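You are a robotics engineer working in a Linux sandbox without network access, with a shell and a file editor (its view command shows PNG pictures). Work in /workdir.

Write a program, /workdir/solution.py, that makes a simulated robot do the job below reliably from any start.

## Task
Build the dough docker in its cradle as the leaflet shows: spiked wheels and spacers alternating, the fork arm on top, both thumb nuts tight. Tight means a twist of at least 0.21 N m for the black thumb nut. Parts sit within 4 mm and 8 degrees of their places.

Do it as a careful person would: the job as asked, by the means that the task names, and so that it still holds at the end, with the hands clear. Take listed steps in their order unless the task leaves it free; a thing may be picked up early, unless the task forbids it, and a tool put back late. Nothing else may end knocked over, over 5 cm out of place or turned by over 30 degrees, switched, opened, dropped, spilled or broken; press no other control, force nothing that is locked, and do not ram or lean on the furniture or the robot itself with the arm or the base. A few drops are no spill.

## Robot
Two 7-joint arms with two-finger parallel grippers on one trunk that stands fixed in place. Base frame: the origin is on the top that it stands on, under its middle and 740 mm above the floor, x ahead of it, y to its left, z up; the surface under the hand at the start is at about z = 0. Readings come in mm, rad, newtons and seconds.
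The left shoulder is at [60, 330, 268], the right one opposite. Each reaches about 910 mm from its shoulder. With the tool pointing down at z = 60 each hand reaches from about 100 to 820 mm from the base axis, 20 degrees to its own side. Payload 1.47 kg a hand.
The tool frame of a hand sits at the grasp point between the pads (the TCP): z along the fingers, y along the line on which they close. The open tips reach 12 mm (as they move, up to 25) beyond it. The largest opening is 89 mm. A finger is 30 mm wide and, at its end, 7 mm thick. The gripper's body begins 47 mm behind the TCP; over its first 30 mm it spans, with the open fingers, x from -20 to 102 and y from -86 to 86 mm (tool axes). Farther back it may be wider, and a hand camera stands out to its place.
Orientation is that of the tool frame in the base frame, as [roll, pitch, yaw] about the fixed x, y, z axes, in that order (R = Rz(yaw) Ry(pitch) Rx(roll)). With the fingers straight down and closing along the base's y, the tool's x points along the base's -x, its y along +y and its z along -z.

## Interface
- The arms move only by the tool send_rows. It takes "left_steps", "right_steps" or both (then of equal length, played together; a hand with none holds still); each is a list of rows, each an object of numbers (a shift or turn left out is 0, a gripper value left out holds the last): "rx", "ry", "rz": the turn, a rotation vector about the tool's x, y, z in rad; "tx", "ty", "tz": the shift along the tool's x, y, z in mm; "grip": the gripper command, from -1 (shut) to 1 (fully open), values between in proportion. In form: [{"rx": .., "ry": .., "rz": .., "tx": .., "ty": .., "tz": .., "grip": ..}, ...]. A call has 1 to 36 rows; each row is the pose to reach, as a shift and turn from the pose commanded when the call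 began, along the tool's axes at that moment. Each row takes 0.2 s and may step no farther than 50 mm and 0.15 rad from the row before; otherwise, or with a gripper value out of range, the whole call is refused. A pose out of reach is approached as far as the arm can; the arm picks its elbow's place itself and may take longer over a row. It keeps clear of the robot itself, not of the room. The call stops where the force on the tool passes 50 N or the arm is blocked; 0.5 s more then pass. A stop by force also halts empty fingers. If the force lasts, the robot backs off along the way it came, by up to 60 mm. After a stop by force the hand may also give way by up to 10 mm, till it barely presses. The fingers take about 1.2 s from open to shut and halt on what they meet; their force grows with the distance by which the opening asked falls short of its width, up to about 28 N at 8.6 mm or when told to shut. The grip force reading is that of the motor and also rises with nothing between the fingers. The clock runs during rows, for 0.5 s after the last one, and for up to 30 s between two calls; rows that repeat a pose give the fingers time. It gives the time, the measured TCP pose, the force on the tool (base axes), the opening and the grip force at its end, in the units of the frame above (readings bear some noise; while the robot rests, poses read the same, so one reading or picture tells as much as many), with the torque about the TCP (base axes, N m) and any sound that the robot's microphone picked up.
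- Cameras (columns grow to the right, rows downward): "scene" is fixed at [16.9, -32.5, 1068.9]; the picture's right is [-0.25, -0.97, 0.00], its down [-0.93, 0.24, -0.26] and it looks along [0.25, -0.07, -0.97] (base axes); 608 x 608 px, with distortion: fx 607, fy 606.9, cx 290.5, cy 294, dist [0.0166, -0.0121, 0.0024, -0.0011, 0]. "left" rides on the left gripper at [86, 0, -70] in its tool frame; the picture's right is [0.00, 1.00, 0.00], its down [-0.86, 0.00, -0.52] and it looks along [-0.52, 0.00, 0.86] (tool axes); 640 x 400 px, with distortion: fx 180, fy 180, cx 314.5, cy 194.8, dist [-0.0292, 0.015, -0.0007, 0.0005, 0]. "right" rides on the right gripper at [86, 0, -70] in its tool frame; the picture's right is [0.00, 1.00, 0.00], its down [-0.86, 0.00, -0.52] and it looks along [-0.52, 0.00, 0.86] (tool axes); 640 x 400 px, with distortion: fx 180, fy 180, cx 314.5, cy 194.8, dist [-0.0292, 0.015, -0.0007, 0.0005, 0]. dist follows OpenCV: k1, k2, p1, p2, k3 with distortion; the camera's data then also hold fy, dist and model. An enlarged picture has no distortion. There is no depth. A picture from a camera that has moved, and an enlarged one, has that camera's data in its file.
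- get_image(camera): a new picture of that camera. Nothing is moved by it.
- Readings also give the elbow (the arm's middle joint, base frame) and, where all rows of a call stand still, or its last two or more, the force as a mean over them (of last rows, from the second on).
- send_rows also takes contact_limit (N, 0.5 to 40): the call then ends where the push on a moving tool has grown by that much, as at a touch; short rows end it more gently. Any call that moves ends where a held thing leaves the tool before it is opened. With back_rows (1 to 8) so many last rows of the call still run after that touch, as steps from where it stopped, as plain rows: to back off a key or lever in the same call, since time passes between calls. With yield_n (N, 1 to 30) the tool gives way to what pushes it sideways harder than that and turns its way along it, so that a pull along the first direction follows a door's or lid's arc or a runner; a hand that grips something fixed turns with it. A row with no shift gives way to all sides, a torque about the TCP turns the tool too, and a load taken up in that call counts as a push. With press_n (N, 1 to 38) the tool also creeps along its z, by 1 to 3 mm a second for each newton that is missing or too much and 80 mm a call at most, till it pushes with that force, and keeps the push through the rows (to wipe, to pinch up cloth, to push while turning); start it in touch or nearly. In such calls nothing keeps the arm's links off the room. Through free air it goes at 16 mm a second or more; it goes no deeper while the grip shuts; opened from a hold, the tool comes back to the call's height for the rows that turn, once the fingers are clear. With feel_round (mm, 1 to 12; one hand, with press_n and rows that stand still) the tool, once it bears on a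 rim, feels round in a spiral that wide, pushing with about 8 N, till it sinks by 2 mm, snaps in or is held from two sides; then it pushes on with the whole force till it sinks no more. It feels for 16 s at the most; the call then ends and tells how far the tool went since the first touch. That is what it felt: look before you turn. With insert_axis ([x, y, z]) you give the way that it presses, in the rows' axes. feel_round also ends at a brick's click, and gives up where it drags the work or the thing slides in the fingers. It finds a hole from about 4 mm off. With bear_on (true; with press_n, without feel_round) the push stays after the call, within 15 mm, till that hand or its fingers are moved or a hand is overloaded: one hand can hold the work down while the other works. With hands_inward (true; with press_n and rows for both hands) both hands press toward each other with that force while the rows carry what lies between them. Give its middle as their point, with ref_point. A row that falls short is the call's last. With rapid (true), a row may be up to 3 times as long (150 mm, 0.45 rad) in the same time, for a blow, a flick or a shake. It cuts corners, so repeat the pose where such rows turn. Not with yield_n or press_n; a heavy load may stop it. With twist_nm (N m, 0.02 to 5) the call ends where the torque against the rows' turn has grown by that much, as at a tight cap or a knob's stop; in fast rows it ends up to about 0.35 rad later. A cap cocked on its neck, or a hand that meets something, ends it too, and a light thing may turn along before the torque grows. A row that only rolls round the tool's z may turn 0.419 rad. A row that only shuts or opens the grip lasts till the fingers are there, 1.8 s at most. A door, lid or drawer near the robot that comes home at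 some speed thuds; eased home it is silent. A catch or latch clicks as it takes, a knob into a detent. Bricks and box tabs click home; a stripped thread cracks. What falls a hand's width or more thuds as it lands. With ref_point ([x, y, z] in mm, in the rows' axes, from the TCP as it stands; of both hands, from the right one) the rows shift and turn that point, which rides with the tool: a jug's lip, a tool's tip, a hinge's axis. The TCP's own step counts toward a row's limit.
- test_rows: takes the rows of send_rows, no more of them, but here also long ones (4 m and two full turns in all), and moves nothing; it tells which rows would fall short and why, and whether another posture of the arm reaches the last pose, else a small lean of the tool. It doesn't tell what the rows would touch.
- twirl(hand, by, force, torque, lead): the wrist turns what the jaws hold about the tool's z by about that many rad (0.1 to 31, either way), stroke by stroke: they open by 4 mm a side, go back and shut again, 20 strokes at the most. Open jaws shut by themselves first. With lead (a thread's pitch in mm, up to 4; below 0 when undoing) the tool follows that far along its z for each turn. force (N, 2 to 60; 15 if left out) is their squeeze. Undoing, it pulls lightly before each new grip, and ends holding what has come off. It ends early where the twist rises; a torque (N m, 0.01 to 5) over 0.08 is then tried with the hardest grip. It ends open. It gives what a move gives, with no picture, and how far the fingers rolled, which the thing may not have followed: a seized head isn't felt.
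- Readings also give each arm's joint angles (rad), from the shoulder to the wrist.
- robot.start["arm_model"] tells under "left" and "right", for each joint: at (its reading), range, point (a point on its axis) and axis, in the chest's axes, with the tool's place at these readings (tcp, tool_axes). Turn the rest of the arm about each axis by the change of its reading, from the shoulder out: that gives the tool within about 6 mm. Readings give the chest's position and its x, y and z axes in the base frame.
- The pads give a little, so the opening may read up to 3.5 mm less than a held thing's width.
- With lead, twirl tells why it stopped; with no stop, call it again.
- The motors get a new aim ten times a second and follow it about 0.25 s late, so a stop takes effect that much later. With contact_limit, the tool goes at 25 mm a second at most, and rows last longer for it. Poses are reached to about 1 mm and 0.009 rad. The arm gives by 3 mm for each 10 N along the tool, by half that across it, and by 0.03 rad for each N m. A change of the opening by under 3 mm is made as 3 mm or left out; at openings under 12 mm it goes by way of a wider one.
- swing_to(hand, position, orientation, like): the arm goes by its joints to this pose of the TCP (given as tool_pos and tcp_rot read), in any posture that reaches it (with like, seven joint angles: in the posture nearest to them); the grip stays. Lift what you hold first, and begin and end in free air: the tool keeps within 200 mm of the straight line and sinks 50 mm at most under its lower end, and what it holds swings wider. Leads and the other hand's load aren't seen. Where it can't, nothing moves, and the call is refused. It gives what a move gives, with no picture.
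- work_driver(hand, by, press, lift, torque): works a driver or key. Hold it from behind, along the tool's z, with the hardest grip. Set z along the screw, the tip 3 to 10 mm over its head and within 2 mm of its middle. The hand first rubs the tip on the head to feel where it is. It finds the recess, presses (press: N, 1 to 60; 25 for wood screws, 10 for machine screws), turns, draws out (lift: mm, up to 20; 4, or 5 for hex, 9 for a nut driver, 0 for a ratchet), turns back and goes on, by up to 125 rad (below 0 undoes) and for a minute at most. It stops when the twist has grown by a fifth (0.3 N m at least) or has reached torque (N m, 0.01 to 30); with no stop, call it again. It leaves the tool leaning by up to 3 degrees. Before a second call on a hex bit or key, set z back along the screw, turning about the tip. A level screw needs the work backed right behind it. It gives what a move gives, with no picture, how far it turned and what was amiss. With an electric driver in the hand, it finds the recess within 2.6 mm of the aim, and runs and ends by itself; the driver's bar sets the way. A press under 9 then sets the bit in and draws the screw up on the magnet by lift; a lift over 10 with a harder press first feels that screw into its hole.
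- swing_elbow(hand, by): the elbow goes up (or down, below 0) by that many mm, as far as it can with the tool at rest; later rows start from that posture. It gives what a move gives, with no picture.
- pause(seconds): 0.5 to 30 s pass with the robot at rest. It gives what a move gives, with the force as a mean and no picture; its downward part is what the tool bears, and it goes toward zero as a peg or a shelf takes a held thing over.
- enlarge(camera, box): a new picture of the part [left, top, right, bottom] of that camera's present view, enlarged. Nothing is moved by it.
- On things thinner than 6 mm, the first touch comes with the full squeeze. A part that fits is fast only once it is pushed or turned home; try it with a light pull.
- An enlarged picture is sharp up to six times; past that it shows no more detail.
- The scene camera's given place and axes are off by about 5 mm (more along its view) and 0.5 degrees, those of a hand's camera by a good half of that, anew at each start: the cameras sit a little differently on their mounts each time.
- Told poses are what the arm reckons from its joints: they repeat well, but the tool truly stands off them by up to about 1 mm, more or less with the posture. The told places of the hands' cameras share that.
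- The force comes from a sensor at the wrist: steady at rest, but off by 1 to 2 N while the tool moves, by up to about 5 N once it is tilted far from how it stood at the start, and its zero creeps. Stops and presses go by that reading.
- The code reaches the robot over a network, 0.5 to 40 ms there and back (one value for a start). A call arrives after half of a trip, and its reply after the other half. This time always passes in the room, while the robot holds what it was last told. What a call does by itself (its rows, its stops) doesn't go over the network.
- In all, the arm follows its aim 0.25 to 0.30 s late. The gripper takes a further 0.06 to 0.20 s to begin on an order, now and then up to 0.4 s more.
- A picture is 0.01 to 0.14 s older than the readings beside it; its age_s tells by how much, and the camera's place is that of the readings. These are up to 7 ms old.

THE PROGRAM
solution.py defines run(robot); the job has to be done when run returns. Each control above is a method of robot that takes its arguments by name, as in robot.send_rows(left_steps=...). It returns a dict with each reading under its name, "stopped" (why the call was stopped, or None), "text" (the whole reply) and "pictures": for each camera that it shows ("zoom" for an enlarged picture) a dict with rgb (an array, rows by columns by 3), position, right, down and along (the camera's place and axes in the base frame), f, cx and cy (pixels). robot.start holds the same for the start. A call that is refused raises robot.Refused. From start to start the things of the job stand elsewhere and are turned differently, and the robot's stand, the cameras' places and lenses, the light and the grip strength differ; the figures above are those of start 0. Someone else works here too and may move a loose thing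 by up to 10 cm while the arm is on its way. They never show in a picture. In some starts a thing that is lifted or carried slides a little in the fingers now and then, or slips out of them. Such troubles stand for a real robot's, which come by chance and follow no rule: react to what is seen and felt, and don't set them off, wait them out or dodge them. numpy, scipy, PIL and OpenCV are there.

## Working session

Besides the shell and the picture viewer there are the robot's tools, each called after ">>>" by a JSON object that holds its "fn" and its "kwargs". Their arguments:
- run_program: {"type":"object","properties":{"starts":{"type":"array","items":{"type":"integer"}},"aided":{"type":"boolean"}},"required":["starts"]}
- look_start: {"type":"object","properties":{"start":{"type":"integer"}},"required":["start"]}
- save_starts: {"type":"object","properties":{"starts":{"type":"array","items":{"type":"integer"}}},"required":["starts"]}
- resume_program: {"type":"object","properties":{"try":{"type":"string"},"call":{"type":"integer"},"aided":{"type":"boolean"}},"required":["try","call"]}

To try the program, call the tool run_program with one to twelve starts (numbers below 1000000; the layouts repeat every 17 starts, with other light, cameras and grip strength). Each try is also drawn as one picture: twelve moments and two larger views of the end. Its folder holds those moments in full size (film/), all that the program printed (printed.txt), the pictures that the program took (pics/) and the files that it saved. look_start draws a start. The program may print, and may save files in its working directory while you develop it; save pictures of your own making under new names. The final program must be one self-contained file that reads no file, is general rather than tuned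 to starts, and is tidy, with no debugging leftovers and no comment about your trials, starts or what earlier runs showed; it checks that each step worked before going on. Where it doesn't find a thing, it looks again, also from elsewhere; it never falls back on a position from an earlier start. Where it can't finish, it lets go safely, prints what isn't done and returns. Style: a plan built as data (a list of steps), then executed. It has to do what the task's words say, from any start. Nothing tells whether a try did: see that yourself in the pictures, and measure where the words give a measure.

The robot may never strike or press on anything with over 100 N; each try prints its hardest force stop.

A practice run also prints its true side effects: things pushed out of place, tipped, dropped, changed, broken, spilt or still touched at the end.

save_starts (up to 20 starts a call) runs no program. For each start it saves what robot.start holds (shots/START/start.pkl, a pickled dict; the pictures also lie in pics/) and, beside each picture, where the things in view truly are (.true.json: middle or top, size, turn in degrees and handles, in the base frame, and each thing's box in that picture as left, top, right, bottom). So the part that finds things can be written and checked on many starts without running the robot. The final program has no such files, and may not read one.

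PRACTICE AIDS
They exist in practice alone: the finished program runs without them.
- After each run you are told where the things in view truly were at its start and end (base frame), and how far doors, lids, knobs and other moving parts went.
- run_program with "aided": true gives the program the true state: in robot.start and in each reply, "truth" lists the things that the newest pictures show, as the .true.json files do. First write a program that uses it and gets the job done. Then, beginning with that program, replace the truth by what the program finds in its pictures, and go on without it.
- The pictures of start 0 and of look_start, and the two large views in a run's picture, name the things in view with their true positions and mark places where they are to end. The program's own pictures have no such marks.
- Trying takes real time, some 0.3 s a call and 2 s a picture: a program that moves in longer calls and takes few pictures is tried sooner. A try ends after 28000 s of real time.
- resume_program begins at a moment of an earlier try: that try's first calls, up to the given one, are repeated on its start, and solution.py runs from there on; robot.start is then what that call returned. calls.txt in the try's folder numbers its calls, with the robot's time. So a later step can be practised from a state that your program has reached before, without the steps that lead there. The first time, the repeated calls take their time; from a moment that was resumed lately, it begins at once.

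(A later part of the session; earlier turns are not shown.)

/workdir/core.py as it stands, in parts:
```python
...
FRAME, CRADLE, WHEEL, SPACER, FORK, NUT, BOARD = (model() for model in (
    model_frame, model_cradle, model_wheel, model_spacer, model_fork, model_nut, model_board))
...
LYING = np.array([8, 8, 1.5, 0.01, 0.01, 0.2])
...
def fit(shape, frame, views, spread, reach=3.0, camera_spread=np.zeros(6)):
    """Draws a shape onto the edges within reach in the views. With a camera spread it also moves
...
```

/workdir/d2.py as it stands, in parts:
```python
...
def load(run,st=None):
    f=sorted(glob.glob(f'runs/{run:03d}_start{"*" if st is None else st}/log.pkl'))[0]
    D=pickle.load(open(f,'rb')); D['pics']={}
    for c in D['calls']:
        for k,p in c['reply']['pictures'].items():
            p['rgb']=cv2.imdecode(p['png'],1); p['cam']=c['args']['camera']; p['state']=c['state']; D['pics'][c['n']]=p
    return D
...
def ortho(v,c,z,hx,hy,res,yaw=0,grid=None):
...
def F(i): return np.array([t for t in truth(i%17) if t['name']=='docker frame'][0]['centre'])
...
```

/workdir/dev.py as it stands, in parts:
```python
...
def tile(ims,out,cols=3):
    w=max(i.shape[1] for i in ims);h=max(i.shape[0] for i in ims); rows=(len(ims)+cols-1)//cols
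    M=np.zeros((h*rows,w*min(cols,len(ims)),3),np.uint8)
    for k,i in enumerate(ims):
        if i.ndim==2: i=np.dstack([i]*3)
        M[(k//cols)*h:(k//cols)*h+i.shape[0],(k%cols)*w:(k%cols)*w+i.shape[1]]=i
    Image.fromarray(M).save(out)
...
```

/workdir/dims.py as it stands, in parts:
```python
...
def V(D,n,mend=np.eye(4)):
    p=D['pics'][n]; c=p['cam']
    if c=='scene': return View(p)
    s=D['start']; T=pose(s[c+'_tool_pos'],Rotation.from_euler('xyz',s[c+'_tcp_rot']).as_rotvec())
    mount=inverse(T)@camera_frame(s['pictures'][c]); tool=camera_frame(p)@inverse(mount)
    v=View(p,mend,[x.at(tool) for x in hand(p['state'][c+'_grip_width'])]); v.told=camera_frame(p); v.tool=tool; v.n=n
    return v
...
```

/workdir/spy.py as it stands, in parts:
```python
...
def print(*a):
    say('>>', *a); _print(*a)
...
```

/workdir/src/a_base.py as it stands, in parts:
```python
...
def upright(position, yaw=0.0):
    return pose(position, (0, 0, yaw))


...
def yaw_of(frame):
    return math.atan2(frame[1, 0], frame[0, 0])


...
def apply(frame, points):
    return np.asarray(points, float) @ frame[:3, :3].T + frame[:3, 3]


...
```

View /workdir/v/a.png

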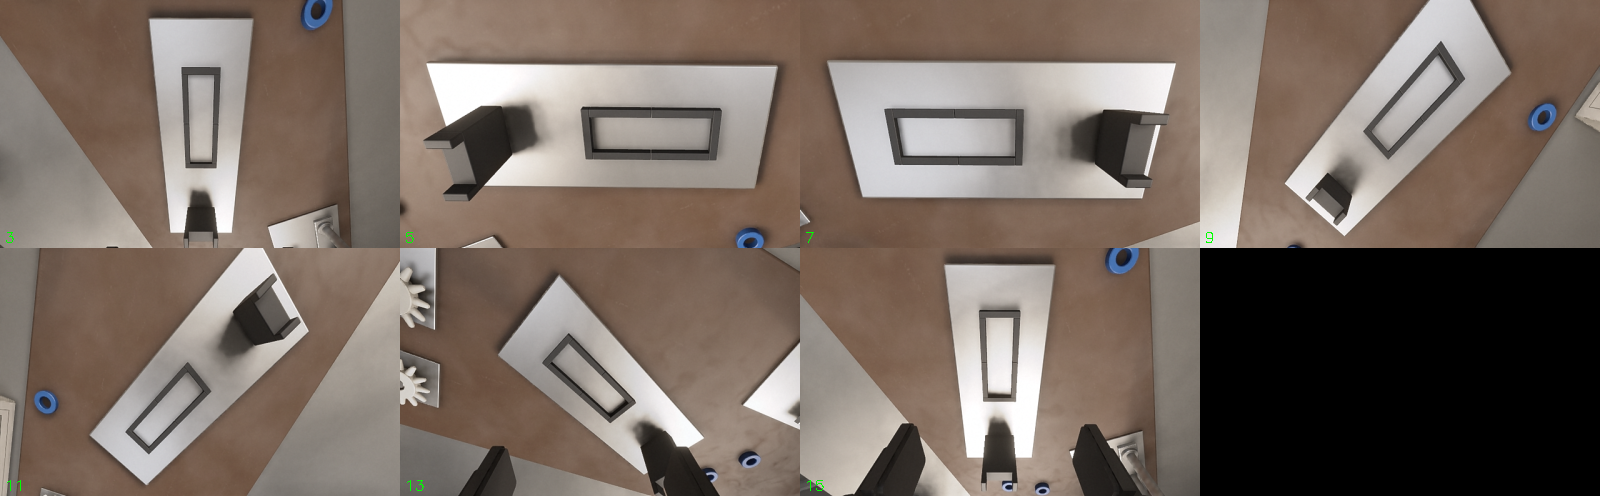

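```bash
cd /workdir && cat > t7.py <<'E'
from dims import *
ims=[]
for st in (0,6,16):
    D=load(10,st); f=F(st)
    ims.append(ortho(V(D,2),(f[0]-115,f[1]+760),14,200,60,.8,grid=20))
    ims.append(ortho(V(D,7),(f[0]-115,f[1]-170),14,200,60,.8,grid=20))
D=load(18,2); m=pickle.load(open('mendR2.pkl','rb'))
vs=[V(D,n,m) for n in (3,5,7,9,11,13,15)]
C=fit(CRADLE,upright((338,-102,23),np.radians(-113)),vs,LYING)[0]; print(C)
c=apply(C,(85,0,0))
for v in vs[1:3]+vs[4:5]:
  for z in (60,74): ims.append(ortho(v,c,23+z,40,16,.16,yaw=yaw_of(C)+np.pi/2,grid=10))
tile(ims,'v/a.png',2)
E
python3 t7.py
```

```text
[[  -0.39    0.92    0.    338.28]
 [  -0.92   -0.39    0.   -102.03]
 [   0.     -0.      1.     22.39]
 [   0.      0.      0.      1.  ]]
```

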